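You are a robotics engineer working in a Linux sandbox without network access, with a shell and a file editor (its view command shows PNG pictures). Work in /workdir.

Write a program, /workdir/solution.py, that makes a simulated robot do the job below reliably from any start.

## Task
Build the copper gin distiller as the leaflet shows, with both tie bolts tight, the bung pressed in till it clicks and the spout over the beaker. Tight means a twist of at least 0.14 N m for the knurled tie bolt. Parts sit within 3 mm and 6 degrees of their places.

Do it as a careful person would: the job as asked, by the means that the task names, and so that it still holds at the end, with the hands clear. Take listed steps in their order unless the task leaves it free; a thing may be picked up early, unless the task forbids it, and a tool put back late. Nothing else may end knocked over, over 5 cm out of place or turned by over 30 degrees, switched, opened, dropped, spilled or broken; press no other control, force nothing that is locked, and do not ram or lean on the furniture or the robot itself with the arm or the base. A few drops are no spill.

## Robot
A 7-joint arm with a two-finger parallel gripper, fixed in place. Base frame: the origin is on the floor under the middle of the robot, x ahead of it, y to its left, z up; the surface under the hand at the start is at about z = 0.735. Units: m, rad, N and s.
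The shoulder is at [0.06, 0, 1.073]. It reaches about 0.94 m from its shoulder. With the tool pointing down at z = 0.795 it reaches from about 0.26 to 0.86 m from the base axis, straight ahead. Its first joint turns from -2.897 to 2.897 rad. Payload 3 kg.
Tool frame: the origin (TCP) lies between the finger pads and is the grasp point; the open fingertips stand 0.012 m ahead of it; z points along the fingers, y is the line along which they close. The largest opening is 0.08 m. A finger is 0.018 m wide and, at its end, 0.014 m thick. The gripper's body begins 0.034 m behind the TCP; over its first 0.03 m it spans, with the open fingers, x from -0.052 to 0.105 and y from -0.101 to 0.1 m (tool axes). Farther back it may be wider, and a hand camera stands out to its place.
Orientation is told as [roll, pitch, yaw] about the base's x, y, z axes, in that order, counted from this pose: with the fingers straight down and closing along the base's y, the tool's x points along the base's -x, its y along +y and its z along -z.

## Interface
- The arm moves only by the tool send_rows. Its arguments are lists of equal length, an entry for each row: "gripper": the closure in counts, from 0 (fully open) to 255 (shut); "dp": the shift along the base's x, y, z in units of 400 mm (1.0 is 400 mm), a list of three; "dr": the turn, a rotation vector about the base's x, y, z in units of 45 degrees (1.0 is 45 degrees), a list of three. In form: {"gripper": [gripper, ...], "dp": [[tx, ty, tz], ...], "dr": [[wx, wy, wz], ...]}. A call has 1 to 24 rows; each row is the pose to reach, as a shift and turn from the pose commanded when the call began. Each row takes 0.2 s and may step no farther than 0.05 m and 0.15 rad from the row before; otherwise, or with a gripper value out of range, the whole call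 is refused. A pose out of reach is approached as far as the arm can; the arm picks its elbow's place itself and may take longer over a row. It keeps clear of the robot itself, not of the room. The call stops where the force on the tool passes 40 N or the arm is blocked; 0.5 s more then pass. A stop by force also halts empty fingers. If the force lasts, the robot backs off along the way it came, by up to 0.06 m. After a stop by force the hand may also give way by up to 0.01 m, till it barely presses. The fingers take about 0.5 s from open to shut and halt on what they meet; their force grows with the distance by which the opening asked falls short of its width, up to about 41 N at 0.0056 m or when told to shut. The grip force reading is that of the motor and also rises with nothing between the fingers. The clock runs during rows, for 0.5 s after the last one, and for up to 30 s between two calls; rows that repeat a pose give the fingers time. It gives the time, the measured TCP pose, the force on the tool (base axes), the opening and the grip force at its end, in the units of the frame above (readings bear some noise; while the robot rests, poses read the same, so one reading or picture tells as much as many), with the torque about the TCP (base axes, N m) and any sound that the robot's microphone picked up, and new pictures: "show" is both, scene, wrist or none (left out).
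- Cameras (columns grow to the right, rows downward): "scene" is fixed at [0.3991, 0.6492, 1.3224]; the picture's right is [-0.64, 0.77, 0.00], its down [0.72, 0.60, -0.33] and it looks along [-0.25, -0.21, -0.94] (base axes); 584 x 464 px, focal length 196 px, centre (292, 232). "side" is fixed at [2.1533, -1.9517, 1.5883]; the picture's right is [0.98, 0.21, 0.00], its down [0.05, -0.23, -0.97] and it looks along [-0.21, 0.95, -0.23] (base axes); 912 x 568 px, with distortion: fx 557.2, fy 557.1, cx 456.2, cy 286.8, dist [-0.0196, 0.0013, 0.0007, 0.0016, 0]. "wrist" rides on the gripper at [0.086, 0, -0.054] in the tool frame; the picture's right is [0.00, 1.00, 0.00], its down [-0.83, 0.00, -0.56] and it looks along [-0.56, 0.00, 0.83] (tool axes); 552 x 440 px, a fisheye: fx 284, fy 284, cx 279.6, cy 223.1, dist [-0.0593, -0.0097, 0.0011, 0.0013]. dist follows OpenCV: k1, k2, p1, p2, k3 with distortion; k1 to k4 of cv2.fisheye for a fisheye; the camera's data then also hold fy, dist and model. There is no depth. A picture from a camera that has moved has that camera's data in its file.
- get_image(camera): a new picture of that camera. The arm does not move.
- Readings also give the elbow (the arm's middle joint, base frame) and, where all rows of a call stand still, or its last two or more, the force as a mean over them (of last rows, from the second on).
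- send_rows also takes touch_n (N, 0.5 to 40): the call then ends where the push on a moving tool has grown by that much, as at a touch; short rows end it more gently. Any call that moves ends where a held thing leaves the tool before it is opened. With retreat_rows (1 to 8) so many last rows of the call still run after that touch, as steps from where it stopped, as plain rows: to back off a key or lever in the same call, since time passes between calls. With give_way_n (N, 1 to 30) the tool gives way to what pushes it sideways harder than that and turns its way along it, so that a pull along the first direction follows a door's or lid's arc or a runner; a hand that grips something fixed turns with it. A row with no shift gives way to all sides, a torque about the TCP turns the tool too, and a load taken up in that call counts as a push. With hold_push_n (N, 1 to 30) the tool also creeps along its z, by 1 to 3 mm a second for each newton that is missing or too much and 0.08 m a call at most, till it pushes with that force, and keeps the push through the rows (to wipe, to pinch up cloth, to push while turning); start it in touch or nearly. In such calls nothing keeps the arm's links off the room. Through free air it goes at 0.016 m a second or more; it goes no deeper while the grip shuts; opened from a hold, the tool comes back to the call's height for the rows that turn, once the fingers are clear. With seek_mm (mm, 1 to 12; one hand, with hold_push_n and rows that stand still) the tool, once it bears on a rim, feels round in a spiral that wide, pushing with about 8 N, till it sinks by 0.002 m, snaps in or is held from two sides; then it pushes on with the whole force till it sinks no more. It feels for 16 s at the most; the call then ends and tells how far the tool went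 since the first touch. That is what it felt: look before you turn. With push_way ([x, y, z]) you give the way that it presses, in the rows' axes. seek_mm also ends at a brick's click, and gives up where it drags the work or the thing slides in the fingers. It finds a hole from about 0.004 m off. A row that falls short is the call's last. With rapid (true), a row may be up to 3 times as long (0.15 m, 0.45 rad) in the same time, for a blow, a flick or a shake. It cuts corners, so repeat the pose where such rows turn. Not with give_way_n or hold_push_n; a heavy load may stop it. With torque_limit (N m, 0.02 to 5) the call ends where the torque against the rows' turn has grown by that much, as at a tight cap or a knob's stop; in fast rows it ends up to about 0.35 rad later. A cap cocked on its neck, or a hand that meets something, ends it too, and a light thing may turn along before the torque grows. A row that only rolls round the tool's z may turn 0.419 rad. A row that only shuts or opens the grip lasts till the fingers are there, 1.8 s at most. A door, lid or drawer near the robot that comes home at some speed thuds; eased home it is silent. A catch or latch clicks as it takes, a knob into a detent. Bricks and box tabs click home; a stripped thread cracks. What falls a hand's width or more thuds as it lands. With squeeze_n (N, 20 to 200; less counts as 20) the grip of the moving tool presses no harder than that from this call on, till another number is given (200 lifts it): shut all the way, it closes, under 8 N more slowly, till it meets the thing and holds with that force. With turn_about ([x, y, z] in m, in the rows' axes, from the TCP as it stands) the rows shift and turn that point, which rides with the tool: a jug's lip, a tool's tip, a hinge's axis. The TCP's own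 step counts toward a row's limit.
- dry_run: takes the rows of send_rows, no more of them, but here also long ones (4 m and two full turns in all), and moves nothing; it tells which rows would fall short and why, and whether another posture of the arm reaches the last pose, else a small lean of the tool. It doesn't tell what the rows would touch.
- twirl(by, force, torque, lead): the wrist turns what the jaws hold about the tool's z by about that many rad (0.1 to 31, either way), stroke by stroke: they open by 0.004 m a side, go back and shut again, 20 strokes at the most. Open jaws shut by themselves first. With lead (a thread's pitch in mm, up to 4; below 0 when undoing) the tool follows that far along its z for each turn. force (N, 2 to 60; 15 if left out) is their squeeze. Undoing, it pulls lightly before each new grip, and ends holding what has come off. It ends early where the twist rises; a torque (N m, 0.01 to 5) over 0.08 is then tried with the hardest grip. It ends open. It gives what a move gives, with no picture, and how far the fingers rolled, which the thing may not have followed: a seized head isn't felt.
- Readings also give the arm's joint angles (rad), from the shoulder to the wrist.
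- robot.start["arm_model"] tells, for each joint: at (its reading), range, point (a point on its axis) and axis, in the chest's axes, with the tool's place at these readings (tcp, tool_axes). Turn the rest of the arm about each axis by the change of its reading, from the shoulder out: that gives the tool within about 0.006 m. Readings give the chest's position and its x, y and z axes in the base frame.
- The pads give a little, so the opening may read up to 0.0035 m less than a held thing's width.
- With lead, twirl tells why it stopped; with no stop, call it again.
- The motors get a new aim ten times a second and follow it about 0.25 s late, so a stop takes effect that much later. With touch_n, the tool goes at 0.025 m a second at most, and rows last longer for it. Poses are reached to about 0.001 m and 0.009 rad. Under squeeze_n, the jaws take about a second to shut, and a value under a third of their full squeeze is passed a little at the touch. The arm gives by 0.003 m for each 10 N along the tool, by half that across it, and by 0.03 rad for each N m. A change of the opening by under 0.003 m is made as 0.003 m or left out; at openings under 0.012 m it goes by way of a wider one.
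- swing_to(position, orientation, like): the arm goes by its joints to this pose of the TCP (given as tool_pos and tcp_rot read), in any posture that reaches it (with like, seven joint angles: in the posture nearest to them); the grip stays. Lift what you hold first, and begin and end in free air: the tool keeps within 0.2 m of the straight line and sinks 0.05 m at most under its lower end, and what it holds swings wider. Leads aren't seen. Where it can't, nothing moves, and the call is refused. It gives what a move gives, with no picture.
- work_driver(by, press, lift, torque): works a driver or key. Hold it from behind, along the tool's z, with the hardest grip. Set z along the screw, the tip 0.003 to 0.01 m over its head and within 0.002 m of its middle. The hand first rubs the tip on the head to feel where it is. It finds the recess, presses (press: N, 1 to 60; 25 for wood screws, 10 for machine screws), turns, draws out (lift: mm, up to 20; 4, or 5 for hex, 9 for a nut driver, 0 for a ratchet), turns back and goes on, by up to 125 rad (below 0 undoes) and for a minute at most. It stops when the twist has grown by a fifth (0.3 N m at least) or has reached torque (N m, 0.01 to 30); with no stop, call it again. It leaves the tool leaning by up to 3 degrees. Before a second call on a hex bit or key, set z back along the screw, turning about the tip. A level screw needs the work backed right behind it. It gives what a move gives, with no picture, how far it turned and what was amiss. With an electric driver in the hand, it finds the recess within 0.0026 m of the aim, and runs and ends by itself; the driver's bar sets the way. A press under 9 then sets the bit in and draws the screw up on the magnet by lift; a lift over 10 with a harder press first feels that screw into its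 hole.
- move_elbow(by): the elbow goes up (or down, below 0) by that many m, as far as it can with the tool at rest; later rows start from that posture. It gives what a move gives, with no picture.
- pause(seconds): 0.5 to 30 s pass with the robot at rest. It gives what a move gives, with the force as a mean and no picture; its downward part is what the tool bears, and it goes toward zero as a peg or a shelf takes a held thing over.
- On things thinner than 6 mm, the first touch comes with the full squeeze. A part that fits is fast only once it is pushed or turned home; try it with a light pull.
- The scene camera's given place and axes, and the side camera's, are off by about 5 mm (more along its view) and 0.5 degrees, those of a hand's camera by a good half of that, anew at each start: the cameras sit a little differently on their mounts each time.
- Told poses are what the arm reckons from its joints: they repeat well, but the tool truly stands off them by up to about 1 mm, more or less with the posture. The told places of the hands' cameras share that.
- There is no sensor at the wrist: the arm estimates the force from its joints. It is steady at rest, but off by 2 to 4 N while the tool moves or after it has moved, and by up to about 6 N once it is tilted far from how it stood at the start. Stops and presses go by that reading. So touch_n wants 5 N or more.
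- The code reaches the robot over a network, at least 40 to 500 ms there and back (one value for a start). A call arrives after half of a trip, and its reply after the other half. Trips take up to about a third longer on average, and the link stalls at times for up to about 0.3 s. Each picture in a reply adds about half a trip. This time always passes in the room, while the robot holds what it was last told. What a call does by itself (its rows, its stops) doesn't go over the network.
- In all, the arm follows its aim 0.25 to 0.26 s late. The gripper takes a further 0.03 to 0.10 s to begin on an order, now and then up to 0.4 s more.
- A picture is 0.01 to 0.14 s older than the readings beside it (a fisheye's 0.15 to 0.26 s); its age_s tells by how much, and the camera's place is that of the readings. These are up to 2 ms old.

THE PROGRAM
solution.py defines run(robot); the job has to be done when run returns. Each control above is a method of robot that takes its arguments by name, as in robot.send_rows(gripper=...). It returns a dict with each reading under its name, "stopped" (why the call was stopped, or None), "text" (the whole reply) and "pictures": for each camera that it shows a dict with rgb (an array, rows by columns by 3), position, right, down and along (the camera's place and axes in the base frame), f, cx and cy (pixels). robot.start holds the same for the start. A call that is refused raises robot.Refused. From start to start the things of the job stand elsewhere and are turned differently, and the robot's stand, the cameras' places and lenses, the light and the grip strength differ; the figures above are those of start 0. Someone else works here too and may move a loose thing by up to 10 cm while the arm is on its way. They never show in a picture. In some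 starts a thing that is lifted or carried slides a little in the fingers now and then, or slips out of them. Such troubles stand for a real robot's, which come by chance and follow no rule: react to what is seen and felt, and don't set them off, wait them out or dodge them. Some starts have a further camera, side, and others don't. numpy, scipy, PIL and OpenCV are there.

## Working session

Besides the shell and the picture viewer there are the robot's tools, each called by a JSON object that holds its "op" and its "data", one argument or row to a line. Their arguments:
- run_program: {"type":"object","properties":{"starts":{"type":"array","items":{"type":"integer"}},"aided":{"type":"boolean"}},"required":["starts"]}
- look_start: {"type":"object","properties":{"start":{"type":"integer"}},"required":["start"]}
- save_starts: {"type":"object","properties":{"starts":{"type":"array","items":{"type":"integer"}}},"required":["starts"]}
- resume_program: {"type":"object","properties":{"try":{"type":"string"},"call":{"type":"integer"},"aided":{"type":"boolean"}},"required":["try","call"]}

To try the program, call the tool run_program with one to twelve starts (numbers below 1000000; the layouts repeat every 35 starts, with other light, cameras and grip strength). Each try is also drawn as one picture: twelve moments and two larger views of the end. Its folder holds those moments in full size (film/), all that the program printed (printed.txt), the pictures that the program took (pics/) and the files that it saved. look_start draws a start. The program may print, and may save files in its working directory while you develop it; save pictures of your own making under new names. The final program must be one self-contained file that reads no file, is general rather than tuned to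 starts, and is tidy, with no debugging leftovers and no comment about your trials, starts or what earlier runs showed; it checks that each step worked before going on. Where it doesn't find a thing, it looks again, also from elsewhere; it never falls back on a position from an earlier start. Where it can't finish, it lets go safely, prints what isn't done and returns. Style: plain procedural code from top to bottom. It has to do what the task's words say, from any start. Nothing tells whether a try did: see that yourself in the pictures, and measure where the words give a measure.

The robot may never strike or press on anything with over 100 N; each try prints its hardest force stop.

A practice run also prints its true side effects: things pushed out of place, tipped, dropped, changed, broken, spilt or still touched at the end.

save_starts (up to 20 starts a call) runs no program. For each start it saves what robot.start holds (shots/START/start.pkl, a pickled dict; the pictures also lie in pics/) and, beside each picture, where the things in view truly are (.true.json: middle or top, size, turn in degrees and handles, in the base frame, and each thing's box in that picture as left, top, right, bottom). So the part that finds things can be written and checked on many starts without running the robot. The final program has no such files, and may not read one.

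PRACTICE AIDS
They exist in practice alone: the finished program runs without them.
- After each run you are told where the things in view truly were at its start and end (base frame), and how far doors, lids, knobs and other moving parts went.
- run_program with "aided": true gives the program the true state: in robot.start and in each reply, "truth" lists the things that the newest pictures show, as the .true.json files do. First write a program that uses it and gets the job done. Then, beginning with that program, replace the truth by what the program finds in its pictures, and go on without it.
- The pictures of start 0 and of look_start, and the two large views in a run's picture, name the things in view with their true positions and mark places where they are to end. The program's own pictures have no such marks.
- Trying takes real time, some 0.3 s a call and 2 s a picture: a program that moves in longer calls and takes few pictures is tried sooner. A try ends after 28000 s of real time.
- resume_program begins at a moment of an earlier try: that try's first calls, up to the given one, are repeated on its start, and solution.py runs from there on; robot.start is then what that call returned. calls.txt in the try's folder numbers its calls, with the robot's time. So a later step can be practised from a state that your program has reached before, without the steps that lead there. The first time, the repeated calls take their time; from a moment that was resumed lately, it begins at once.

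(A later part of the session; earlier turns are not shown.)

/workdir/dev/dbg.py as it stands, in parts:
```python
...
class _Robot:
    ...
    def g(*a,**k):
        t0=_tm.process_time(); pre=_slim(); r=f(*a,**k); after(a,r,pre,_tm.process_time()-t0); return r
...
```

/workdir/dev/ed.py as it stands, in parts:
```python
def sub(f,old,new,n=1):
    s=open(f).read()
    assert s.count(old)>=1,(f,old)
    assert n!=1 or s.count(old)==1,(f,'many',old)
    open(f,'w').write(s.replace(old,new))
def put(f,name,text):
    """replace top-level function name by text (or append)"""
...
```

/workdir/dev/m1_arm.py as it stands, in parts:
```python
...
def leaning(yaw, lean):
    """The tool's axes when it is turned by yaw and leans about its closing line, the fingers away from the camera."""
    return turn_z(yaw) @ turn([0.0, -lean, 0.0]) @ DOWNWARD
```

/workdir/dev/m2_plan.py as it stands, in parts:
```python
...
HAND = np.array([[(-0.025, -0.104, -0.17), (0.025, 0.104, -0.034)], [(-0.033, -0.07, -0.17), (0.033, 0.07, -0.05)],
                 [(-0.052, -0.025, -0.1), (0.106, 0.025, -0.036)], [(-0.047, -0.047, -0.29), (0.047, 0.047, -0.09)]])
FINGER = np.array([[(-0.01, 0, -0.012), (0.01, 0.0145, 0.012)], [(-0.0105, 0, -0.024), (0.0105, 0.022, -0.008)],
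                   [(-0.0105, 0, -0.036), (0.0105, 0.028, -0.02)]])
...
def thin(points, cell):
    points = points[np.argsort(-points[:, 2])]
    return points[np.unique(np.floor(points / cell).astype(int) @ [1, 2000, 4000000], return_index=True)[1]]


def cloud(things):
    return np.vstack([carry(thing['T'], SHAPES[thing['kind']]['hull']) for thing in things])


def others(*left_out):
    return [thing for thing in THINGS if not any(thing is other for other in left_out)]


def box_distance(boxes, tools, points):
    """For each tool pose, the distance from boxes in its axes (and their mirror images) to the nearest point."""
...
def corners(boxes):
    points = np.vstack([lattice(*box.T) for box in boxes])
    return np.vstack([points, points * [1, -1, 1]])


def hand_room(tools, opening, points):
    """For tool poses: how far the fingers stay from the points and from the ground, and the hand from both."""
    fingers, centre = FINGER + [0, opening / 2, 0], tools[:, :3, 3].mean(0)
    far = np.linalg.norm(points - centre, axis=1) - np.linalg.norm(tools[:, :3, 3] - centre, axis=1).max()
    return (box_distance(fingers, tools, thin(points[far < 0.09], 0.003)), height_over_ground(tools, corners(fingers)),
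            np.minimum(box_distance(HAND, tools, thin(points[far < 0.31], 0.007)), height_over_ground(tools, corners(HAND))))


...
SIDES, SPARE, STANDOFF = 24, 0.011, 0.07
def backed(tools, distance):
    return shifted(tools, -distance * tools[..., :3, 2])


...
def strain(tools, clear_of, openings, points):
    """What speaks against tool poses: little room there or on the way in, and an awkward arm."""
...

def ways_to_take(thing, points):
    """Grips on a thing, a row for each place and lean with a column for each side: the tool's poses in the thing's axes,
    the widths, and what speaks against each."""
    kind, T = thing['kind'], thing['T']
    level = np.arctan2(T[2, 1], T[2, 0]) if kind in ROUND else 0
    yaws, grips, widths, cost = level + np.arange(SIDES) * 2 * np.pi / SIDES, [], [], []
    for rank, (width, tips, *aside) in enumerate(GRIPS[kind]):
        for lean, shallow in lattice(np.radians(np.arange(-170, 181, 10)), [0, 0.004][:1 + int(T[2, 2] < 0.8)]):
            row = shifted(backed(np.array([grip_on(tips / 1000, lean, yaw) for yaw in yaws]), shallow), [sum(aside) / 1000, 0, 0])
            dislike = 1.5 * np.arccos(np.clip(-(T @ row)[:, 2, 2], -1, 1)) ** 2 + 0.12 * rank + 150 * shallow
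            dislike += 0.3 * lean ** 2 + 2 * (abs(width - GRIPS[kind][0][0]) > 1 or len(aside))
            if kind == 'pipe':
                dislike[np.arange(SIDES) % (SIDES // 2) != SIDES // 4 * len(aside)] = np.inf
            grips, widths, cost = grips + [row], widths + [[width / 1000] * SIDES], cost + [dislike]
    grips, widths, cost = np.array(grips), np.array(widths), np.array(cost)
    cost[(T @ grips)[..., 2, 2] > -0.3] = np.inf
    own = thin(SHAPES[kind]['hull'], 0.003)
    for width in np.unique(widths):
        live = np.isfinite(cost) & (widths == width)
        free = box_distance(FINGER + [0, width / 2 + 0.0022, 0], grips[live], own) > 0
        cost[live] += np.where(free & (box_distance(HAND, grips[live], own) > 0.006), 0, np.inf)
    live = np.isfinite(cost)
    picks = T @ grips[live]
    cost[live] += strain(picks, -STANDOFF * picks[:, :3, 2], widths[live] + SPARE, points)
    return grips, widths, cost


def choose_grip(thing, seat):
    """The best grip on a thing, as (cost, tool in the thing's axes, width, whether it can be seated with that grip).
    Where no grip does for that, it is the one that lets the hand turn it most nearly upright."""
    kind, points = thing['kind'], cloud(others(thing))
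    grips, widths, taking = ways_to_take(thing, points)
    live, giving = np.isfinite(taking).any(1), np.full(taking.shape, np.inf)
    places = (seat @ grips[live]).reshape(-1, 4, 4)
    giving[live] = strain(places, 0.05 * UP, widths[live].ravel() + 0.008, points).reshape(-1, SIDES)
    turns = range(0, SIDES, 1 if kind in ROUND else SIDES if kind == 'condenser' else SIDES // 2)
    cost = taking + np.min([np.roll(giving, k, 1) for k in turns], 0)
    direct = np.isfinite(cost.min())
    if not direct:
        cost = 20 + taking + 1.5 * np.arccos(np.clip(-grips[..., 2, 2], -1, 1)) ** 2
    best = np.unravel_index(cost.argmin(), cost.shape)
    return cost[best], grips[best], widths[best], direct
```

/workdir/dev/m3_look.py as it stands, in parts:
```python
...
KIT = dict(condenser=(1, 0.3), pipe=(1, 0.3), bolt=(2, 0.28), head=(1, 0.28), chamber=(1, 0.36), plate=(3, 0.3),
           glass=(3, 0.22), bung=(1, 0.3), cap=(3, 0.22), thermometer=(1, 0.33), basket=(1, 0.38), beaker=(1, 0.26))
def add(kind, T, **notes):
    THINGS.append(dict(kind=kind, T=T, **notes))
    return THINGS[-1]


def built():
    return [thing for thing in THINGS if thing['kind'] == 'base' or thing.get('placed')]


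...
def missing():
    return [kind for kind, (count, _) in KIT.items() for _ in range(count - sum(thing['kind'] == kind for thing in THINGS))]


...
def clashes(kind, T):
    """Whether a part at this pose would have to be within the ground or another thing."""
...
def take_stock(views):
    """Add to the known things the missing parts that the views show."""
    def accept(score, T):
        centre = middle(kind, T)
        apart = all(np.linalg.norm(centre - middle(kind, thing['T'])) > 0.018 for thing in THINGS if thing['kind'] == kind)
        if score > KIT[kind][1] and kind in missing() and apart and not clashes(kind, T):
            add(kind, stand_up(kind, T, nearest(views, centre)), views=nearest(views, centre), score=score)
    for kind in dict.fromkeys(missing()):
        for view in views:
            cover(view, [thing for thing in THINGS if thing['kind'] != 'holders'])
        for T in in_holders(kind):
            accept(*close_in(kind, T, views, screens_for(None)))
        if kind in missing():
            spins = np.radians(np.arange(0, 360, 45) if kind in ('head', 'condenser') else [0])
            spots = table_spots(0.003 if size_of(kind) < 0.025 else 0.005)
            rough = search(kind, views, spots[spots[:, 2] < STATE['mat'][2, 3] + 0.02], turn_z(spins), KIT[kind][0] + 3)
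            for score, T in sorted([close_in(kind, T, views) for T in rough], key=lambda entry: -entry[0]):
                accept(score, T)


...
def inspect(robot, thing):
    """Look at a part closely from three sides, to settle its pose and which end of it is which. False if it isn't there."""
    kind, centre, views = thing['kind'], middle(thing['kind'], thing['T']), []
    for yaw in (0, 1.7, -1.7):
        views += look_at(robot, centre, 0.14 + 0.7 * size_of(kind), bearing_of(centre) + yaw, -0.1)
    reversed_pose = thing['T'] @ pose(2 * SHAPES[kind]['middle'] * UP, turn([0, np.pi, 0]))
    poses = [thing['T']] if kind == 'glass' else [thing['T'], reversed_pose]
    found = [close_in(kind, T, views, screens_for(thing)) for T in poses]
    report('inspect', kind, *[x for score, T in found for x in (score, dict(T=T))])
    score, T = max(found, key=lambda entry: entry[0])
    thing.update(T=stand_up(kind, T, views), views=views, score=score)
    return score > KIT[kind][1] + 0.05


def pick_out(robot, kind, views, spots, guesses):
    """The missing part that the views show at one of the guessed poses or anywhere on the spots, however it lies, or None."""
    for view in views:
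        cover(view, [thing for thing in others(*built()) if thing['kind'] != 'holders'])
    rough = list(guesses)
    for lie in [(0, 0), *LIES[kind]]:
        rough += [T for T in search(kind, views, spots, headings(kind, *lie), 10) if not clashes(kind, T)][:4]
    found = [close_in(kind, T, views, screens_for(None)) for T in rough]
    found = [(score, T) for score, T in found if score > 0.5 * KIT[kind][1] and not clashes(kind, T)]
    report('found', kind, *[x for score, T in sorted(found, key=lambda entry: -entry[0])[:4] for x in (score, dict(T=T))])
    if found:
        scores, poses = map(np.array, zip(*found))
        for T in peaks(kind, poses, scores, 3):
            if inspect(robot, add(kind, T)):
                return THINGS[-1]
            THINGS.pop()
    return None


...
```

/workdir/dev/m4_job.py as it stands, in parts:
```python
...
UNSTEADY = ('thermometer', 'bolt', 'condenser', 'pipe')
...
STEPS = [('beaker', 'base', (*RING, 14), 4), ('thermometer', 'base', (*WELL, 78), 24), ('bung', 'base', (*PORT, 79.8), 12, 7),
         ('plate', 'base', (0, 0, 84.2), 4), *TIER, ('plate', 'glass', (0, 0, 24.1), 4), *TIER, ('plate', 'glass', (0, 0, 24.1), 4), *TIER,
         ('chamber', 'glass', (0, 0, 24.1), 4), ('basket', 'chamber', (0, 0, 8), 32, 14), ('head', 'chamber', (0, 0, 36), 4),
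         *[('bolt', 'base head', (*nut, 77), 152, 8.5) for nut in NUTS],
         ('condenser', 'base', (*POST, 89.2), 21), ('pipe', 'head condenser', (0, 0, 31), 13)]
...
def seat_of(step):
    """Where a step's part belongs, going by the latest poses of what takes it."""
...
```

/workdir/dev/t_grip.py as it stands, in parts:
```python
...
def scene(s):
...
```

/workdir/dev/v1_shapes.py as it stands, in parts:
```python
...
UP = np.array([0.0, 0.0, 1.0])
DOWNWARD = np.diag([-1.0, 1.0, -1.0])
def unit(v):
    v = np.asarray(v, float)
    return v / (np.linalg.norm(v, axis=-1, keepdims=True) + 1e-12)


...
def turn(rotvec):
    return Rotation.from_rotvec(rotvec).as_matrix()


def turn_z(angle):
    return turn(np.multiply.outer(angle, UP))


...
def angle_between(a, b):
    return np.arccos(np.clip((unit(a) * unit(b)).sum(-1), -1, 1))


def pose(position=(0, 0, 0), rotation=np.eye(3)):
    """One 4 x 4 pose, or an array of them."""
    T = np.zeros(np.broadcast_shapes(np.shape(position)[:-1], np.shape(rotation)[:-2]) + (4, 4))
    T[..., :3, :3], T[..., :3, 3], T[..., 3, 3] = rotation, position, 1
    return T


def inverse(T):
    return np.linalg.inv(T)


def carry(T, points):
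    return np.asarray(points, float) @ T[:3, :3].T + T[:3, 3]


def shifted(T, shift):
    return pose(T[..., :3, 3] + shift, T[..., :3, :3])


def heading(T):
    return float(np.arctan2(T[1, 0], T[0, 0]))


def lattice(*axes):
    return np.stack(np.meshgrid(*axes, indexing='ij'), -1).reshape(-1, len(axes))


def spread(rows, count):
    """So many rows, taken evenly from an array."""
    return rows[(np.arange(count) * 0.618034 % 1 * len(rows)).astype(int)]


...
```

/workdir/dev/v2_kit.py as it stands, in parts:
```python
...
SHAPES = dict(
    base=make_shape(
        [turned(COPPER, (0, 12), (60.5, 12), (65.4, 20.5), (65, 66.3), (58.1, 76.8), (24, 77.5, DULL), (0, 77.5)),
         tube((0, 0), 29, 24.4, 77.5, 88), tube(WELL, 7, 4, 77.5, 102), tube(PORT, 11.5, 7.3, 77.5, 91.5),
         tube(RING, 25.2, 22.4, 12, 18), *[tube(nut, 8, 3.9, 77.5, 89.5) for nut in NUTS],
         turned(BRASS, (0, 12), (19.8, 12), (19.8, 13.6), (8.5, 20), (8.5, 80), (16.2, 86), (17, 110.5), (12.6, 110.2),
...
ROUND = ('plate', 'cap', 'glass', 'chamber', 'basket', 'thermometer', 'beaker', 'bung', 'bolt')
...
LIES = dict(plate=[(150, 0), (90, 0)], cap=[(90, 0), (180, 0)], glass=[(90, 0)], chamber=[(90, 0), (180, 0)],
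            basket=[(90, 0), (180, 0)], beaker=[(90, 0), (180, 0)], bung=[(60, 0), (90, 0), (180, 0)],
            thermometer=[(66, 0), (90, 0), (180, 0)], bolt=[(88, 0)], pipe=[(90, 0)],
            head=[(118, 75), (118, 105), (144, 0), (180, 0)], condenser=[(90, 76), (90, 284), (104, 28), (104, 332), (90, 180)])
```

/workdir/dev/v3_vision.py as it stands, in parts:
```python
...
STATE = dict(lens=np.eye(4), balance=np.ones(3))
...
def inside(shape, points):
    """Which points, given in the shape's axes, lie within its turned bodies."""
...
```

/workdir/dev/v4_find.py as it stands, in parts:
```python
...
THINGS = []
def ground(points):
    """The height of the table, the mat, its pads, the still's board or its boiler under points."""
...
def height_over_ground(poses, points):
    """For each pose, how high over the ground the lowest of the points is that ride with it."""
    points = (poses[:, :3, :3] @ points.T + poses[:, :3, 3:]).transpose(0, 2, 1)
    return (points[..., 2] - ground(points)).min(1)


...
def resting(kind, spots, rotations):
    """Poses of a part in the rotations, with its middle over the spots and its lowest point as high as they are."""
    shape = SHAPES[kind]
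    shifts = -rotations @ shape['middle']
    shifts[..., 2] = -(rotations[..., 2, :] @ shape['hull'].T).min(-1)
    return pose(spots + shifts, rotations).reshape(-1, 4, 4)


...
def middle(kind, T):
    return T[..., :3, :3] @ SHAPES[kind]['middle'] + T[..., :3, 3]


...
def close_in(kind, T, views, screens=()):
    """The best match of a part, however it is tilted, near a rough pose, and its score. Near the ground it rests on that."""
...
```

```bash
cd /workdir/dev; mkdir -p old/ctx7; cp v*.py m[1-5]_*.py old/ctx7/; cat ed.py env.py t_grip.py t_survey.py lg.sh; grep -h "short" ../runs/019_start6/log.txt | awk '{print $4,$6}' | tr '\n' ';'
```

```text
def sub(f,old,new,n=1):
    s=open(f).read()
    assert s.count(old)>=1,(f,old)
    assert n!=1 or s.count(old)==1,(f,'many',old)
    open(f,'w').write(s.replace(old,new))
def put(f,name,text):
    """replace top-level function name by text (or append)"""
    import re
    s=open(f).read(); m=re.search(rf'^def {name}\(',s,re.M)
    text=text.strip('\n')+'\n'
    if not m: s=s.rstrip('\n')+'\n\n\n'+text
    else:
        e=re.search(r'\n\n\n(?=\S)',s[m.start():])
        s=s[:m.start()]+text+(s[m.start()+e.start()+1:] if e else '')
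    open(f,'w').write(s)
def drop(f,name):
    import re
    s=open(f).read(); m=re.search(rf'^def {name}\(',s,re.M); e=re.search(r'\n\n\n(?=\S)',s[m.start():])
    open(f,'w').write(s[:m.start()]+s[m.start()+e.end():] if e else s[:m.start()].rstrip('\n')+'\n')
import os
os.environ['OMP_NUM_THREADS']=os.environ['OPENBLAS_NUM_THREADS']='1'
MODS=[m for m in ('head.py','v1_shapes.py','v2_kit.py','v3_vision.py','v4_find.py','m1_arm.py','m2_plan.py','m3_look.py','m4_job.py','m5_bolts.py') if os.path.exists(m)]
for m in MODS+['devtools.py','data.py']: exec(compile(open(m).read(),m,'exec'))
cv2.setNumThreads(1)
exec(open('env.py').read())
import sys,lay
def report(*a): pass
def scene(s):
    d=pickle.load(open(f'../shots/{s}/start.pkl','rb')); learn_arm(d); note(d)
    tr=lay.truth(s); o,R2,y=lay.frame(tr)
    B=pose([*o,0.744],turn_z(np.radians(y)))@pose([-0.305,0.125,0]); STATE['mat']=B
    THINGS[:]=[dict(kind='base',T=B),dict(kind='holders',T=B),dict(kind='bin',T=B@pose([-.616,.132,-.009])),dict(kind='box',T=B@pose([.482,.2,-.009])),dict(kind='leaflet',T=B@pose([-.17,.135,-.009]))]
    for x in (.4,.46): THINGS.append(dict(kind='bolt',T=B@pose([x,.05,0])))
    THINGS.append(dict(kind='bung',T=B@pose([-.06,-.165,0])))
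    for t in tr:
        k=NAME[t['name']]
        if k in('bolt','bung'): continue
        T=pose([*t['centre'][:2],t['foot_top_z'][0]+0.003*(t['tilt']>5)],turn_z(np.radians(t['yaw'])))
        if k=='condenser': T=T@pose([0,0.0116,0])
        THINGS.append(dict(kind=k,T=T))
if __name__=='__main__':
  for s in map(int,sys.argv[1:]):
    scene(s); line=f'{s} '; t0=time.time()
    for kind,on,at,depth,*proud in STEPS:
        sup=[[t for t in built() if t['kind']==n][-1] for n in on.split()]
        step=dict(kind=kind,on=sup,at=np.array(at)/1000,spin=0); seat=seat_of(step)
        opts=[(choose_grip(t,shifted(seat,sum(proud)/1000*UP)),t) for t in THINGS if t['kind']==kind and not t.get('placed')]
        if not opts: line+=' NO'+kind; t=add(kind,seat,placed=True); continue
        (c,G,w,_),t=min(opts,key=lambda o:o[0][0])
        if c>2.7: line+=f" {kind[:4]} {c:.1f}/{np.degrees(np.arctan2(G[2,0],-G[2,2])):.0f}/{w*1000:.0f}@{np.round((inverse(STATE['mat'])@t['T'])[:2,3]*1000).astype(int).tolist()}"
        THINGS[:]=others(t)+[t]; t.update(placed=True,T=seat)
    print(line,round(time.time()-t0),flush=True)
exec(open('env.py').read())
import sys,lay
def report(*a): pass
def surveyed(name,stock=True):
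    d=f'../runs/{name}'; files=sorted(glob.glob(d+'/pics/*_wrist.png'),key=lambda f:int(f.split('/')[-1].split('_')[0]))[1:19]
    STATE.update(lens=np.eye(4),balance=np.ones(3)); THINGS[:]=[]
    views=[loadview(f) for f in files[:3]]
    sc,STATE['mat']=find_base(views,0.744); base=add('base',STATE['mat']); lf=add('leaflet',find_scenery('leaflet',views,np.arange(-0.5,0.51,0.08))[1])
    close=[loadview(f) for f in files[3:8]]; STATE['mat']=base['T']=calibrate(base['T'],close)
    close+=[loadview(f) for f in files[8:]]
    STATE['mat']=base['T']=fit('base',STATE['mat'],views+close,(0.01,0.01,0.01,0,0,0.05),(3,3)+(2,)*8,lens=True)
    balance_white(views+close); add('holders',STATE['mat'])
    for kind in ('bin','box'):
        score,T=find_scenery(kind,views+close,[0])
        if score>0.26: add(kind,T)
    if stock: take_stock(close)
    return close
if __name__=='__main__':
  for name in sys.argv[1:]:
    s=int(name.split('start')[1]); surveyed(name); tr=lay.truth(s); line=f'{s} miss {missing()} '; low={}
    for t in THINGS:
        if t['kind'] not in KIT: continue
        low[t['kind']]=min(low.get(t['kind'],9),t['score']-KIT[t['kind']][1])
        xs=[x for x in tr if NAME[x['name']]==t['kind']]
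        if not xs: continue
        m=middle(t['kind'],t['T']); x=min(xs,key=lambda x:np.linalg.norm(x['centre']-m)); e=np.linalg.norm(x['centre']-m)*1000; tl=np.degrees(np.arccos(min(1,t['T'][2,2])))
        if e>3.2 or abs(tl-x['tilt'])>6: line+=f" {t['kind']} e{e:.1f} t{tl:.0f}/{x['tilt']} s{t['score']:.2f};"
    print(line,'margins',{k[:4]:round(v,2) for k,v in low.items() if v<0.08},flush=True)
#!/bin/bash
# compact log: lg.sh run from to
grep -v "drift\|\] grip\|DONE\|squeeze_n\|'touch_n': 8} F.*[0-9]  $" /workdir/runs/$1/log.txt | awk -v a=${2:-0} -v b=${3:-99999} '{n=substr($1,2)+0; if(n>=a&&n<=b)print}' | sed -e 's/ [0-9]*s\]//; s/^\[//; s/send_rows //; s/REPORT //; s/, /,/g; s/: the force on the tool changed by as much as was asked//; s/ M \[[^]]*\]//; s/   */ /g' | cut -c1-${4:-150}
beaker -0.0003;thermometer 0.0006;bung 0.0075;plate 0.0012;cap -0.0;glass 0.0003;plate -0.0002;cap 0.0006;glass 0.0008;plate -0.0006;cap -0.0003;glass -0.0007;chamber -0.0006;basket 0.0123;head 0.0007;bolt 0.1398;bolt 0.008;bolt 0.1397;bolt 0.008;condenser -0.0002;pipe -0.0011;
```

```bash
cd /workdir/dev; cat > tmp.py <<'EOF'
from ed import *
# ---- overlap
put('m3_look.py','clashes','''
def overlap(kind, T):
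    """The share of a part that would have to be within the ground or other things at this pose."""
    points, size = carry(T, SHAPES[kind]['hull']), len(SHAPES[kind]['hull'])
    shared = np.mean(points[:, 2] < ground(points) - 0.003)
    for other in THINGS:
        between = inverse(other['T']) @ T
        shared += inside(SHAPES[other['kind']], carry(between, SHAPES[kind]['hull'])).mean()
        shared += inside(SHAPES[kind], carry(inverse(between), SHAPES[other['kind']]['hull'])).sum() / size
    return shared


def upended(kind, T):
    return T @ pose(2 * SHAPES[kind]['middle'] * UP, turn([0, np.pi, 0]))
''')
sub('m3_look.py',"if score > KIT[kind][1] and kind in missing() and apart and not clashes(kind, T):","if kind in missing() and apart and merit(kind, score, T) > KIT[kind][1]:")
sub('m3_look.py',"for score, T in sorted([close_in(kind, T, views) for T in rough], key=lambda entry: -entry[0]):","for score, T in sorted([close_in(kind, T, views) for T in rough], key=lambda entry: -merit(kind, *entry)):")
sub('m3_look.py','''def upended(''','''def merit(kind, score, T):
    return score * (1 - overlap(kind, T)) ** 2


def upended(''')
sub('m3_look.py',"if not clashes(kind, T)][:4]","if overlap(kind, T) < 0.33][:4]")
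sub('m3_look.py',"""    found = [(score, T) for score, T in found if score > 0.5 * KIT[kind][1] and not clashes(kind, T)]
""","""    found = [(merit(kind, score, T), T) for score, T in found if merit(kind, score, T) > 0.5 * KIT[kind][1]]
""")
sub('m3_look.py',"""    reversed_pose = thing['T'] @ pose(2 * SHAPES[kind]['middle'] * UP, turn([0, np.pi, 0]))
    poses = [thing['T']] if kind == 'glass' else [thing['T'], reversed_pose]
""","""    poses = [thing['T']] if kind == 'glass' else [thing['T'], upended(kind, thing['T'])]
""")
sub('m3_look.py',"""    take_stock(close)
""","""    take_stock(close)
    for cap in [thing for thing in THINGS if thing['kind'] == 'cap']:
        if close_in('cap', upended('cap', cap['T']), cap['views'])[0] > close_in('cap', cap['T'], cap['views'])[0]:
            inspect(robot, cap)
""")
# ---- pinches
put('m2_plan.py','choose_grip','''
def choose_grip(thing, seat):
    """The best grip with which a thing can be taken and seated, as (cost, tool in the thing's axes, width)."""
    kind, points = thing['kind'], cloud(others(thing))
    grips, widths, taking = ways_to_take(thing, points)
    live, giving = np.isfinite(taking).any(1), np.full(taking.shape, np.inf)
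    places = (seat @ grips[live]).reshape(-1, 4, 4)
    giving[live] = strain(places, 0.05 * UP, widths[live].ravel() + 0.008, points).reshape(-1, SIDES)
    turns = range(0, SIDES, 1 if kind in ROUND else SIDES if kind == 'condenser' else SIDES // 2)
    cost = taking + np.min([np.roll(giving, k, 1) for k in turns], 0)
    best = np.unravel_index(cost.argmin(), cost.shape)
    return cost[best], grips[best], widths[best]


def nips(thing):
    """Level lines through a thing, as it lies, that meet its skin squarely at both ends: their middles, headings and lengths."""
    skin, T = SHAPES[thing['kind']]['skin'], thing['T']
    skin = skin[np.abs(skin[:, 3:6] @ T[2, :3]) < 0.4]
    places, normals = carry(T, skin[:, :3]), skin[:, 3:6] @ T[:3, :3].T
    i, j = np.nonzero(normals @ normals.T < -0.95)
    spans, ways = places[i] - places[j], unit((normals[i] - normals[j]) * [1, 1, 0])
    widths = (spans * ways).sum(1)
    found = np.c_[(places[i] + places[j]) / 2, np.arctan2(ways[:, 1], ways[:, 0]), np.round(widths / 0.002) * 0.002]
    found = found[(widths > 0.004) & (widths < 0.062) & (np.linalg.norm(spans - ways * widths[:, None], axis=1) < 0.0035)]
    return found[np.unique(np.round(found / [0.006, 0.006, 0.006, 0.25, 0.01]), axis=0, return_index=True)[1]]


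def choose_pinch(thing):
    """The best grip with which a thing can at least be moved, and turned toward upright: as from choose_grip."""
    kind, T, lines = thing['kind'], thing['T'], nips(thing)
    if not len(lines):
        return np.inf, None, 0
    ways = [(line, lean, depth) for line in spread(lines, min(len(lines), 250))
            for lean in np.radians([-25, 0, 20, 35, 50]) for depth in (0.002, 0.007)]
    tools = np.array([backed(pose(line[:3], leaning(line[3] - np.pi / 2, lean)), depth) for line, lean, depth in ways])
    grips, widths = inverse(T) @ tools, np.array([line[4] for line, _, _ in ways])
    upward = np.array([leaning(0, lean)[2] for lean in np.radians(np.arange(-25, 41, 5))])
    cost = 40 * np.linalg.norm((middle(kind, T) - tools[:, :3, 3])[:, :2], axis=1) + np.arccos(-tools[:, 2, 2]) ** 2
    cost += 3 * np.arccos(np.clip(grips[:, 2, :3] @ upward.T, -1, 1)).min(1) + [100 * depth for _, _, depth in ways]
    cost += np.where(clear_of_itself(kind, grips, widths, 0.0045), 0, np.inf)
    live = np.isfinite(cost)
    cost[live] += strain(tools[live], -STANDOFF * tools[live, :3, 2], widths[live] + SPARE, cloud(others(thing)))
    return cost.min(), grips[cost.argmin()], widths[cost.argmin()]
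''')
sub('m2_plan.py',"""    own = thin(SHAPES[kind]['hull'], 0.003)
    for width in np.unique(widths):
        live = np.isfinite(cost) & (widths == width)
        free = box_distance(FINGER + [0, width / 2 + 0.0022, 0], grips[live], own) > 0
        cost[live] += np.where(free & (box_distance(HAND, grips[live], own) > 0.006), 0, np.inf)
""","""    cost += 40 * np.linalg.norm((middle(kind, T) - (T @ grips)[..., :3, 3])[..., :2], axis=-1) * (T[2, 2] < 0.8)
    live = np.isfinite(cost)
    cost[live] += np.where(clear_of_itself(kind, grips[live], widths[live], 0.0022), 0, np.inf)
""")
sub('m2_plan.py','''def ways_to_take(''','''def clear_of_itself(kind, grips, widths, spare):
    """Which grips, with the fingers open by so much more on each side, leave the part itself untouched."""
    own = thin(SHAPES[kind]['hull'], 0.003)
    clear = box_distance(HAND, grips, own) > 0.006
    for width in np.unique(widths):
        clear[widths == width] &= box_distance(FINGER + [0, width / 2 + spare, 0], grips[widths == width], own) > 0
    return clear


def ways_to_take(''')
EOF
python tmp.py; cat > t_fall.py <<'EOF'
exec(open('t_grip.py').read().split("if __name__")[0])
rng=np.random.default_rng(int(sys.argv[1])); N=int(sys.argv[2]); kinds=sys.argv[3].split(',') if len(sys.argv)>3 else None
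def upto(s,n):
    scene(s)
    for k,(kind,on,at,depth,*proud) in enumerate(STEPS):
        sup=[[t for t in built() if t['kind']==m][-1] for m in on.split()]
        step=dict(kind=kind,on=sup,at=np.array(at)/1000,spin=0,depth=depth/1000,proud=sum(proud)/1000); seat=seat_of(step)
        ts=[t for t in THINGS if t['kind']==kind and not t.get('placed')]
        t=ts[0] if ts else add(kind,seat)
        if k==n: return t,step,shifted(seat,sum(proud)/1000*UP)
        THINGS[:]=others(t)+[t]; t.update(placed=True,T=seat)
def fallen(t,near):
    kind=t['kind']; THINGS[:]=others(t); pts=cKDTree(cloud(THINGS))
    for _ in range(500):
        lies=[(0,0)]*(kind not in UNSTEADY)+LIES[kind]; lie=lies[rng.integers(len(lies))]
        R=turn_z(rng.uniform(0,6.28))@turn([np.radians(lie[0]),0,0])@turn_z(np.radians(lie[1]))
        a=rng.uniform(0,1) if near else 0
        p=(1-a)*t['T'][:3,3]+a*STATE['mat'][:3,3]+rng.normal(size=3)*0.05
        T=resting(kind,p[None],R)[0]; h=carry(T,SHAPES[kind]['hull']); g=ground(h)
        if np.ptp(g)>0.013 or g.max()>STATE['mat'][2,3]+0.02 or carry(inverse(STATE['mat']),h)[:,1].min()<-0.285: continue
        T[2,3]-=(h[:,2]-g).min()
        if pts.query(carry(T,SHAPES[kind]['hull']))[0].min()>0.002 and overlap(kind,T)<0.02: break
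    t['T']=T; THINGS.append(t); return lie
if __name__=='__main__':
  res={}
  for _ in range(N):
    s=int(rng.integers(35)); n=rng.choice([i for i,x in enumerate(STEPS) if not kinds or x[0] in kinds]); t,step,seat=upto(s,n); lie=fallen(t,True)
    t0=time.time(); c,G,w=choose_grip(t,seat); tag='direct' if c<9 else 'tight'
    if not np.isfinite(c):
        c,G,w=choose_pinch(t); tag='pinch' if np.isfinite(c) else 'NONE'
    res.setdefault((t['kind'],lie[0]),[]).append(tag[0])
    if tag=='NONE': print(s,t['kind'],lie,np.round(carry(inverse(STATE['mat']),middle(t['kind'],t['T']))*1000),'r %.2f'%np.linalg.norm(t['T'][:2,3]),'%.0fs'%(time.time()-t0),flush=True)
  print('; '.join(f"{k[0]} {k[1]} {''.join(sorted(v))}" for k,v in sorted(res.items())))
EOF
(timeout 550 python t_fall.py 1 110 > a.txt 2>&1 &) ; timeout 550 python t_fall.py 2 70 pipe,bolt,condenser,head,thermometer,bung,beaker,basket > b.txt 2>&1; sleep 20; cat a.txt b.txt
```

```text
m2_plan.py:219: RuntimeWarning: invalid value encountered in arccos
  cost = 40 * np.linalg.norm((middle(kind, T) - tools[:, :3, 3])[:, :2], axis=1) + np.arccos(-tools[:, 2, 2]) ** 2
0 basket (180, 0) [  54. -178.   13.] r 0.40 1s
30 head (118, 75) [208.  36.  20.] r 0.61 0s
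1 pipe (90, 0) [  94. -173.    6.] r 0.42 1s
22 beaker (180, 0) [  22. -193.   28.] r 0.48 2s
2 cap (180, 0) [-139. -108.    8.] r 0.52 1s
4 plate (150, 0) [-201.   11.   13.] r 0.63 0s
15 thermometer (180, 0) [ 300. -222.   19.] r 0.45 0s
4 head (118, 105) [243. -26.  20.] r 0.43 0s
12 plate (90, 0) [-136.   73.   29.] r 0.72 1s
26 cap (180, 0) [-181. -131.    8.] r 0.55 1s
12 cap (90, 0) [-184.   95.    2.] r 0.77 0s
12 thermometer (180, 0) [265. -51.  19.] r 0.53 0s
22 thermometer (180, 0) [76. 63. 31.] r 0.71 0s
28 cap (90, 0) [-141. -112.   11.] r 0.54 1s
24 head (118, 75) [297. -24.  20.] r 0.45 0s
8 head (180, 0) [252.  10.  22.] r 0.49 1s
28 thermometer (66, 0) [349. -80.  11.] r 0.52 0s
34 pipe (90, 0) [298. -84.   6.] r 0.52 1s
18 cap (90, 0) [-221. -104.   11.] r 0.55 1s
8 cap (180, 0) [-100. -105.    8.] r 0.47 0s
20 chamber (180, 0) [106. 131.  11.] r 0.70 1s
26 cap (180, 0) [ -57. -117.    8.] r 0.50 0s
11 basket (180, 0) [ 117. -109.   13.] r 0.51 1s
23 head (180, 0) [ 110. -159.   22.] r 0.43 1s
8 bolt (88, 0) [370.  88.   6.] r 0.52 0s
18 cap (90, 0) [-273.  159.    2.] r 0.80 0s
30 cap (180, 0) [-258.   24.    8.] r 0.69 1s
8 head (118, 105) [364. -44.  20.] r 0.47 0s
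12 condenser (104, 332) [314. -11.  24.] r 0.60 1s
24 cap (180, 0) [-110.  -60.    8.] r 0.51 0s
4 cap (180, 0) [-130.   82.    8.] r 0.64 0s
26 basket (90, 0) [ 67. -63.  34.] r 0.52 0s
m2_plan.py:219: RuntimeWarning: invalid value encountered in arccos
  cost = 40 * np.linalg.norm((middle(kind, T) - tools[:, :3, 3])[:, :2], axis=1) + np.arccos(-tools[:, 2, 2]) ** 2
7 bung (180, 0) [-95.  70.  13.] r 0.73 0s
1 pipe (90, 0) [ 317. -101.    6.] r 0.57 1s
7 pipe (90, 0) [ 264. -212.    6.] r 0.38 1s
32 bung (60, 0) [-38. 109.   2.] r 0.72 0s
20 bolt (88, 0) [408. 224.  -0.] r 0.82 0s
15 condenser (104, 332) [216. -70.  24.] r 0.65 1s
15 bolt (88, 0) [372.  -4.   9.] r 0.61 0s
19 basket (180, 0) [ -98. -118.   13.] r 0.54 1s
0 basket (180, 0) [  34. -153.   13.] r 0.42 1s
24 head (180, 0) [201. -26.  22.] r 0.45 1s
12 head (144, 0) [359. -48.  24.] r 0.56 1s
6 head (180, 0) [271.   7.  22.] r 0.59 1s
33 basket (180, 0) [  41. -135.   13.] r 0.54 1s
4 head (144, 0) [185. -46.  35.] r 0.44 1s
21 head (144, 0) [263.  33.  24.] r 0.56 1s
26 condenser (104, 332) [327. -39.  24.] r 0.65 1s
32 pipe (90, 0) [ 259. -138.    6.] r 0.47 1s
5 thermometer (180, 0) [364. -85.  19.] r 0.67 0s
29 head (180, 0) [320. -82.  22.] r 0.57 1s
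17 head (118, 75) [301. -18.  20.] r 0.62 0s
10 head (144, 0) [263.  92.  23.] r 0.76 1s
6 pipe (90, 0) [ 233. -206.    6.] r 0.34 1s
20 condenser (90, 180) [241.  24.  45.] r 0.70 2s
0 pipe (90, 0) [272. -44.   6.] r 0.59 1s
13 bung (60, 0) [ -30. -105.   11.] r 0.43 0s
27 bolt (88, 0) [259.  -4.   9.] r 0.58 0s
8 pipe (90, 0) [ 222. -135.    6.] r 0.37 0s
1 thermometer (180, 0) [286. -11.  19.] r 0.64 0s
22 thermometer (180, 0) [ 435. -206.   19.] r 0.46 0s
14 basket (180, 0) [248.  42.  13.] r 0.68 1s
32 basket (180, 0) [ -10. -110.   13.] r 0.50 1s
25 head (144, 0) [236.  33.  24.] r 0.65 1s
15 beaker (90, 0) [ 114. -136.   21.] r 0.47 1s
24 beaker (180, 0) [ 124. -175.   28.] r 0.31 2s
basket 90 Ndd; basket 180 NNNNN; beaker 0 ddd; beaker 90 Np; beaker 180 N; bolt 88 NNNdddddddddppt; bung 0 dd; bung 60 NNd; bung 90 dp; bung 180 N; condenser 90 Nddd; condenser 104 NN; head 0 dd; head 118 N; head 144 NNNNN; head 180 NNN; pipe 90 NNNNNNppt; thermometer 66 dddd; thermometer 180 NNN
```

```bash
cd /workdir/dev; cat > tmp.py <<'EOF'
from ed import *
put('m2_plan.py','choose_pinch','''
def choose_pinch(thing):
    """The best grip with which a thing can at least be moved, and turned toward upright: as from choose_grip."""
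    kind, T, lines = thing['kind'], thing['T'], nips(thing)
    some, leans, depths = lattice(range(min(len(lines), 250)), np.radians([-40, -20, 0, 20, 35, 50]), [0.002, 0.007]).T
    if not len(some):
        return np.inf, None, 0
    lines = spread(lines, 250)[some.astype(int)] if len(lines) > 250 else lines[some.astype(int)]
    tools = backed(pose(lines[:, :3], leaning(lines[:, 3] - np.pi / 2, leans)), depths[:, None])
    grips, widths, upward = inverse(T) @ tools, lines[:, 4], leaning(0, np.radians(np.arange(-25, 41, 5)))[:, 2]
    cost = 40 * np.linalg.norm((middle(kind, T) - tools[:, :3, 3])[:, :2], axis=1) + leans ** 2 + 100 * depths
    cost += 3 * angle_between(grips[:, 2:3, :3], upward).min(1)
    cost += np.where(clear_of_itself(kind, grips, widths, 0.0045), 0, np.inf)
    live = np.isfinite(cost)
    cost[live] += strain(tools[live], -STANDOFF * tools[live, :3, 2], widths[live] + SPARE, cloud(others(thing)))
    return cost.min(), grips[cost.argmin()], widths[cost.argmin()]
''')
sub('m1_arm.py',"return turn_z(yaw) @ turn([0.0, -lean, 0.0]) @ DOWNWARD","return turn_z(yaw) @ turn(np.multiply.outer(lean, [0.0, -1.0, 0.0])) @ DOWNWARD")
EOF
python tmp.py; (timeout 550 python t_fall.py 1 110 > a.txt 2>&1 &) ; timeout 550 python t_fall.py 2 70 pipe,bolt,condenser,head,thermometer,bung,beaker,basket > b.txt 2>&1; sleep 45; cat a.txt b.txt
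```

```text
30 head (118, 75) [208.  36.  20.] r 0.61 0s
4 head (118, 105) [243. -26.  20.] r 0.43 0s
22 thermometer (180, 0) [76. 63. 31.] r 0.71 0s
24 head (118, 75) [297. -24.  20.] r 0.45 0s
28 thermometer (66, 0) [349. -80.  11.] r 0.52 0s
8 bolt (88, 0) [370.  88.   6.] r 0.52 0s
18 cap (90, 0) [-273.  159.    2.] r 0.80 0s
8 head (118, 105) [364. -44.  20.] r 0.47 0s
17 cap (90, 0) [-97. -29.  11.] r 0.62 0s
basket 0 d; basket 90 d; basket 180 pp; beaker 0 dd; beaker 90 pt; beaker 180 p; bolt 88 Ndddddd; bung 0 dd; bung 90 d; cap 0 ddddd; cap 90 NNdddpppp; cap 180 ppppppp; chamber 0 ddd; chamber 90 dd; chamber 180 p; condenser 90 ddd; condenser 104 dddp; glass 0 ddddddddd; glass 90 ddddddddddd; head 0 d; head 118 NNNNd; head 180 ppp; pipe 90 ppp; plate 0 dddddddd; plate 90 ddddddddpp; plate 150 pp; thermometer 66 Nd; thermometer 180 Npp
26 basket (90, 0) [ 67. -63.  34.] r 0.52 0s
7 bung (180, 0) [-95.  70.  13.] r 0.73 0s
32 bung (60, 0) [-38. 109.   2.] r 0.72 0s
20 bolt (88, 0) [408. 224.  -0.] r 0.82 0s
17 head (118, 75) [301. -18.  20.] r 0.62 0s
13 bung (60, 0) [ -30. -105.   11.] r 0.43 0s
basket 90 Ndd; basket 180 ppppp; beaker 0 ddd; beaker 90 pp; beaker 180 p; bolt 88 Ndddddddddppppt; bung 0 dd; bung 60 NNd; bung 90 dp; bung 180 N; condenser 90 dddp; condenser 104 pp; head 0 dd; head 118 N; head 144 ppppp; head 180 ppp; pipe 90 ppppppppt; thermometer 66 dddd; thermometer 180 ppp
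```

```bash
cd /workdir/dev; cat > tmp.py <<'EOF'
from ed import *
put('m2_plan.py','choose_pinch','''
def choose_pinch(thing):
    """The best grip with which a thing can at least be moved, and turned toward upright: as from choose_grip."""
    kind, T, lines = thing['kind'], thing['T'], nips(thing)
    if not len(lines):
        return np.inf, None, 0
    ways = lattice(np.radians([-40, -20, 0, 20, 35, 50]), [0, -0.006, 0.006], [0.002, 0.006, 0.01])
    lines = spread(lines, min(len(lines), 200))
    lines, (leans, asides, depths) = np.repeat(lines, len(ways), 0), np.tile(ways, (len(lines), 1)).T
    tools = pose(lines[:, :3], leaning(lines[:, 3] - np.pi / 2, leans)) @ pose(np.c_[asides, 0 * asides, -depths])
    grips, widths, upward = inverse(T) @ tools, lines[:, 4], leaning(0, np.radians(np.arange(-25, 41, 5)))[:, 2]
    cost = 40 * np.linalg.norm((middle(kind, T) - tools[:, :3, 3])[:, :2], axis=1) + leans ** 2
    cost += 3 * angle_between(grips[:, 2:3, :3], upward).min(1) + 3e4 * asides ** 2 + 2e4 * depths ** 2
    cost += np.where(clear_of_itself(kind, grips, widths, 0.0045), 0, np.inf)
    live = np.isfinite(cost)
    cost[live] += strain(tools[live], -STANDOFF * tools[live, :3, 2], widths[live] + SPARE, cloud(others(thing)))
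    return cost.min(), grips[cost.argmin()], widths[cost.argmin()]
''')
EOF
python tmp.py; sed -i "s/'%.0fs'%(time.time()-t0),flush/'%.0fs'%(time.time()-t0),len(nips(t)),[(o['kind'],round(d*1000)) for o in others(t) for d in [cKDTree(cloud([o])).query(cloud([t]))[0].min()] if d<0.03],flush/" t_fall.py;  (timeout 550 python t_fall.py 1 110 > a.txt 2>&1 &) ; timeout 550 python t_fall.py 2 70 pipe,bolt,condenser,head,thermometer,bung,beaker,basket > b.txt 2>&1; sleep 45; cat a.txt b.txt
```

```text
30 head (118, 75) [208.  36.  20.] r 0.61 1s 83 [('base', 10)]
4 head (118, 105) [243. -26.  20.] r 0.43 0s 74 [('base', 27)]
24 head (118, 75) [297. -24.  20.] r 0.45 0s 73 []
28 thermometer (66, 0) [349. -80.  11.] r 0.52 0s 10 [('holders', 17), ('condenser', 4), ('pipe', 25)]
18 cap (90, 0) [-273.  159.    2.] r 0.80 0s 48 [('leaflet', 6)]
8 head (118, 105) [364. -44.  20.] r 0.47 0s 71 [('holders', 20), ('pipe', 20)]
basket 0 d; basket 90 d; basket 180 pp; beaker 0 dd; beaker 90 pt; beaker 180 p; bolt 88 ddddddp; bung 0 dd; bung 90 d; cap 0 ddddd; cap 90 Ndddppppp; cap 180 ppppppp; chamber 0 ddd; chamber 90 dd; chamber 180 p; condenser 90 ddd; condenser 104 dddp; glass 0 ddddddddd; glass 90 ddddddddddd; head 0 d; head 118 NNNNd; head 180 ppp; pipe 90 ppp; plate 0 dddddddd; plate 90 ddddddddpp; plate 150 pp; thermometer 66 Nd; thermometer 180 ppp
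26 basket (90, 0) [ 67. -63.  34.] r 0.52 1s 192 [('base', 3), ('beaker', 18)]
32 bung (60, 0) [-38. 109.   2.] r 0.72 0s 11 [('base', 17), ('leaflet', 16)]
17 head (118, 75) [301. -18.  20.] r 0.62 0s 73 []
13 bung (60, 0) [ -30. -105.   11.] r 0.43 0s 14 [('base', 9)]
basket 90 Ndd; basket 180 ppppp; beaker 0 ddd; beaker 90 pp; beaker 180 p; bolt 88 dddddddddpppppt; bung 0 dd; bung 60 NNd; bung 90 dp; bung 180 p; condenser 90 dddp; condenser 104 pp; head 0 dd; head 118 N; head 144 ppppp; head 180 ppp; pipe 90 ppppppppt; thermometer 66 dddd; thermometer 180 ppp
```

```bash
cd /workdir/dev; cat > tmp2.py <<'EOF'
import sys; sys.argv=['x','1','1']
exec(open('t_fall.py').read().split("if __name__=='__main__':\n  res")[0])
from scipy.spatial import ConvexHull
# stable lies from convex hull and centre of mass
for kind in ('head','condenser','thermometer','bung','plate','pipe','bolt','cap'):
    sh=SHAPES[kind]; g=lattice(*[np.arange(a,b,0.001) for a,b in zip(sh['hull'].min(0),sh['hull'].max(0))]) if kind not in('pipe',) else None
    com=g[inside(sh,g)].mean(0) if g is not None else sh['hull'].mean(0)
    H=ConvexHull(sh['hull']); dirs=unit(np.random.default_rng(0).normal(size=(600,3))); out=[]
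    V=sh['hull'][H.vertices]-com
    for d in dirs:
        for step in np.geomspace(0.03,0.002,400):
            v=V[(V@d).argmax()]; d=unit(d-step*unit(v-(v@d)*d))
        out.append((round(np.degrees(np.arccos(-d[2]))/4)*4,0 if kind in ROUND else round(np.degrees(np.arctan2(-d[0],-d[1]))%360/8)*8))
    from collections import Counter
    print(kind,np.round(com*1000),Counter(out).most_common(9))
t,step,seat=upto(24,15); 
R=turn([np.radians(118),0,0])@turn_z(np.radians(75)); t['T']=resting('head',carry(STATE['mat'],[[.297,-.024,0]]),R)[0]
L=nips(t); P=carry(inverse(t['T']),L[:,:3]); print(sorted(set(zip(np.round(P[:,2]*1000/3)*3,L[:,4]*1000))), 'ears',carry(t['T'],[[0,.046,.007],[0,-.046,.007],[0,0,.04]])[:,2]-.744)
EOF
python tmp2.py 2>&1 | sed 's/np.float64//g'
```

```text
head [ 0. -0. 13.] [((120, 112), 77), ((120, 72), 70), ((120, 248), 68), ((120, 288), 61), ((0, 184), 23), ((0, 352), 22), ((0, 8), 18), ((120, 80), 17), ((0, 176), 15)]
condenser [ 0.  0. 87.] [((92, 120), 59), ((88, 120), 57), ((88, 240), 56), ((92, 240), 48), ((88, 72), 44), ((92, 72), 34), ((92, 288), 31), ((88, 288), 31), ((88, 280), 24)]
thermometer [ 0.  0. 30.] [((64, 0), 235), ((180, 0), 182), ((88, 0), 119), ((92, 0), 61), ((0, 0), 3)]
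bung [ 0.  0. 16.] [((60, 0), 179), ((88, 0), 143), ((92, 0), 115), ((180, 0), 104), ((124, 0), 32), ((0, 0), 19), ((128, 0), 8)]
plate [0. 0. 7.] [((0, 0), 277), ((148, 0), 264), ((88, 0), 48), ((180, 0), 11)]
pipe [ 0.  0. 39.] [((92, 184), 126), ((92, 176), 114), ((92, 360), 102), ((92, 0), 100), ((132, 176), 5), ((116, 176), 5), ((88, 0), 4), ((116, 0), 4), ((104, 360), 4)]
bolt [  0.   0. 135.] [((88, 0), 589), ((180, 0), 11)]
cap [0. 0. 8.] [((92, 0), 162), ((0, 0), 145), ((88, 0), 94), ((176, 0), 78), ((120, 0), 69), ((172, 0), 52)]
[((54.0), (6.0)), ((60.0), (6.0)), ((66.0), (6.0)), ((69.0), (6.0)), ((72.0), (6.0)), ((75.0), (6.0)), ((81.0), (6.0)), ((87.0), (6.0)), ((99.0), (6.0)), ((105.0), (6.0)), ((111.0), (6.0)), ((117.0), (6.0)), ((120.0), (6.0)), ((123.0), (6.0)), ((126.0), (6.0)), ((129.0), (6.0)), ((132.0), (6.0)), ((138.0), (6.0)), ((144.0), (6.0)), ((150.0), (6.0)), ((153.0), (14.0)), ((153.0), (22.0)), ((159.0), (22.0)), ((162.0), (22.0))] ears [0.03752355 0.01649938 0.0115189 ]
```

```bash
cd /workdir/dev; cat > tmp2.py <<'EOF'
import sys; sys.argv=['x','1','1']
exec(open('t_fall.py').read().split("if __name__=='__main__':\n  res")[0])
t,step,seat=upto(24,14); 
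R=turn([np.radians(118),0,0])@turn_z(np.radians(75)); t['T']=T=resting('head',carry(STATE['mat'],[[.297,-.024,0]]),R)[0]
L=nips(t); P=carry(inverse(t['T']),L[:,:3]); print(sorted(set(zip(np.round(P[:,2]*1000/3)*3,L[:,4]*1000))), 'ears',carry(t['T'],[[0,.046,.007],[0,-.046,.007],[0,0,.04]])[:,2]-.744)
L=L[(P[:,2]>.035)&(L[:,4]>.015)&(L[:,4]<.025)]
ways = lattice(np.radians([-40, -20, 0, 20, 35, 50]), [0, -0.006, 0.006], [0.002, 0.006, 0.01])
lines, (leans, asides, depths) = np.repeat(L, len(ways), 0), np.tile(ways, (len(L), 1)).T
tools = pose(lines[:, :3], leaning(lines[:, 3] - np.pi / 2, leans)) @ pose(np.c_[asides, 0 * asides, -depths])
grips=inverse(T)@tools; own=thin(SHAPES['head']['hull'],0.003)
a=box_distance(HAND,grips,own); b=box_distance(FINGER+[0,0.015,0],grips,own); f,tp,h=hand_room(tools,0.032,cloud(others(t)))
print(len(L),np.round(np.degrees(L[:,3])),(a>0.006).sum(),(b>0).sum(),((a>.006)&(b>0)).sum(),((a>.006)&(b>0)&(tp>0.0005)).sum(),((a>.002)&(b>0)&(tp>0.0005)&(h>0.004)).sum())
ok=(b>0)&(tp>.0005)&(h>.004); print(np.round(np.c_[np.degrees(leans),asides*1e3,depths*1e3,a*1e3,h*1e3][ok][np.argsort(-a[ok])[:6]]))
EOF
python tmp2.py 2>&1 | sed 's/np.float64//g'
```

```text
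[((3.0), (44.0)), ((3.0), (52.00000000000001)), ((6.0), (6.0)), ((6.0), (20.0)), ((6.0), (58.0)), ((9.0), (6.0)), ((9.0), (20.0)), ((9.0), (52.00000000000001)), ((9.0), (58.0)), ((15.0), (46.0)), ((33.0), (4.0)), ((33.0), (20.0)), ((36.0), (20.0)), ((39.0), (4.0)), ((39.0), (22.0)), ((42.0), (20.0)), ((42.0), (22.0))] ears [0.03752355 0.01649938 0.0115189 ]
9 [-179. -175.    5.  175.  179. -180. -178.    0.  176.] 193 164 116 52 0
[]
```

```bash
cd /workdir/dev; cat >> tmp2.py <<'EOF'
ok=(a>.006)&(b>0)&(tp>0.0005)
print(np.round(np.c_[np.degrees(leans),np.degrees(lines[:,3]),h*1e3,height_over_ground(tools,corners(HAND))*1e3][ok][::6]))
for o in others(t):
    d=box_distance(HAND,tools[ok],thin(cloud([o]),.005))
    if d.min()<.01: print(o['kind'],np.round(d.min()*1e3),np.round(d.max()*1e3),np.round(carry(inverse(STATE['mat']),o['T'][:3,3])*1e3))
print(np.degrees(heading(STATE['mat'])))
EOF
python tmp2.py 2>&1 | sed 's/np.float64//g' | tail -14
```

```text
 [  35. -179.  -15.  -15.]
 [  35. -175.  -12.  -12.]
 [  20.  175.    0.   16.]
 [  20.  179.    0.   13.]
 [  20. -180.    0.   14.]
 [  20. -178.    0.   13.]
 [  50. -178.  -39.  -39.]
 [  35.  176.  -13.  -13.]]
holders 0.0 30.0 [0. 0. 0.]
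bolt 0.0 0.0 [400.  50.   0.]
bolt 0.0 38.0 [460.  50.   0.]
condenser 0.0 92.0 [526.   3.  -9.]
pipe 0.0 0.0 [ 305. -125.    0.]
-89.99999999999999
```

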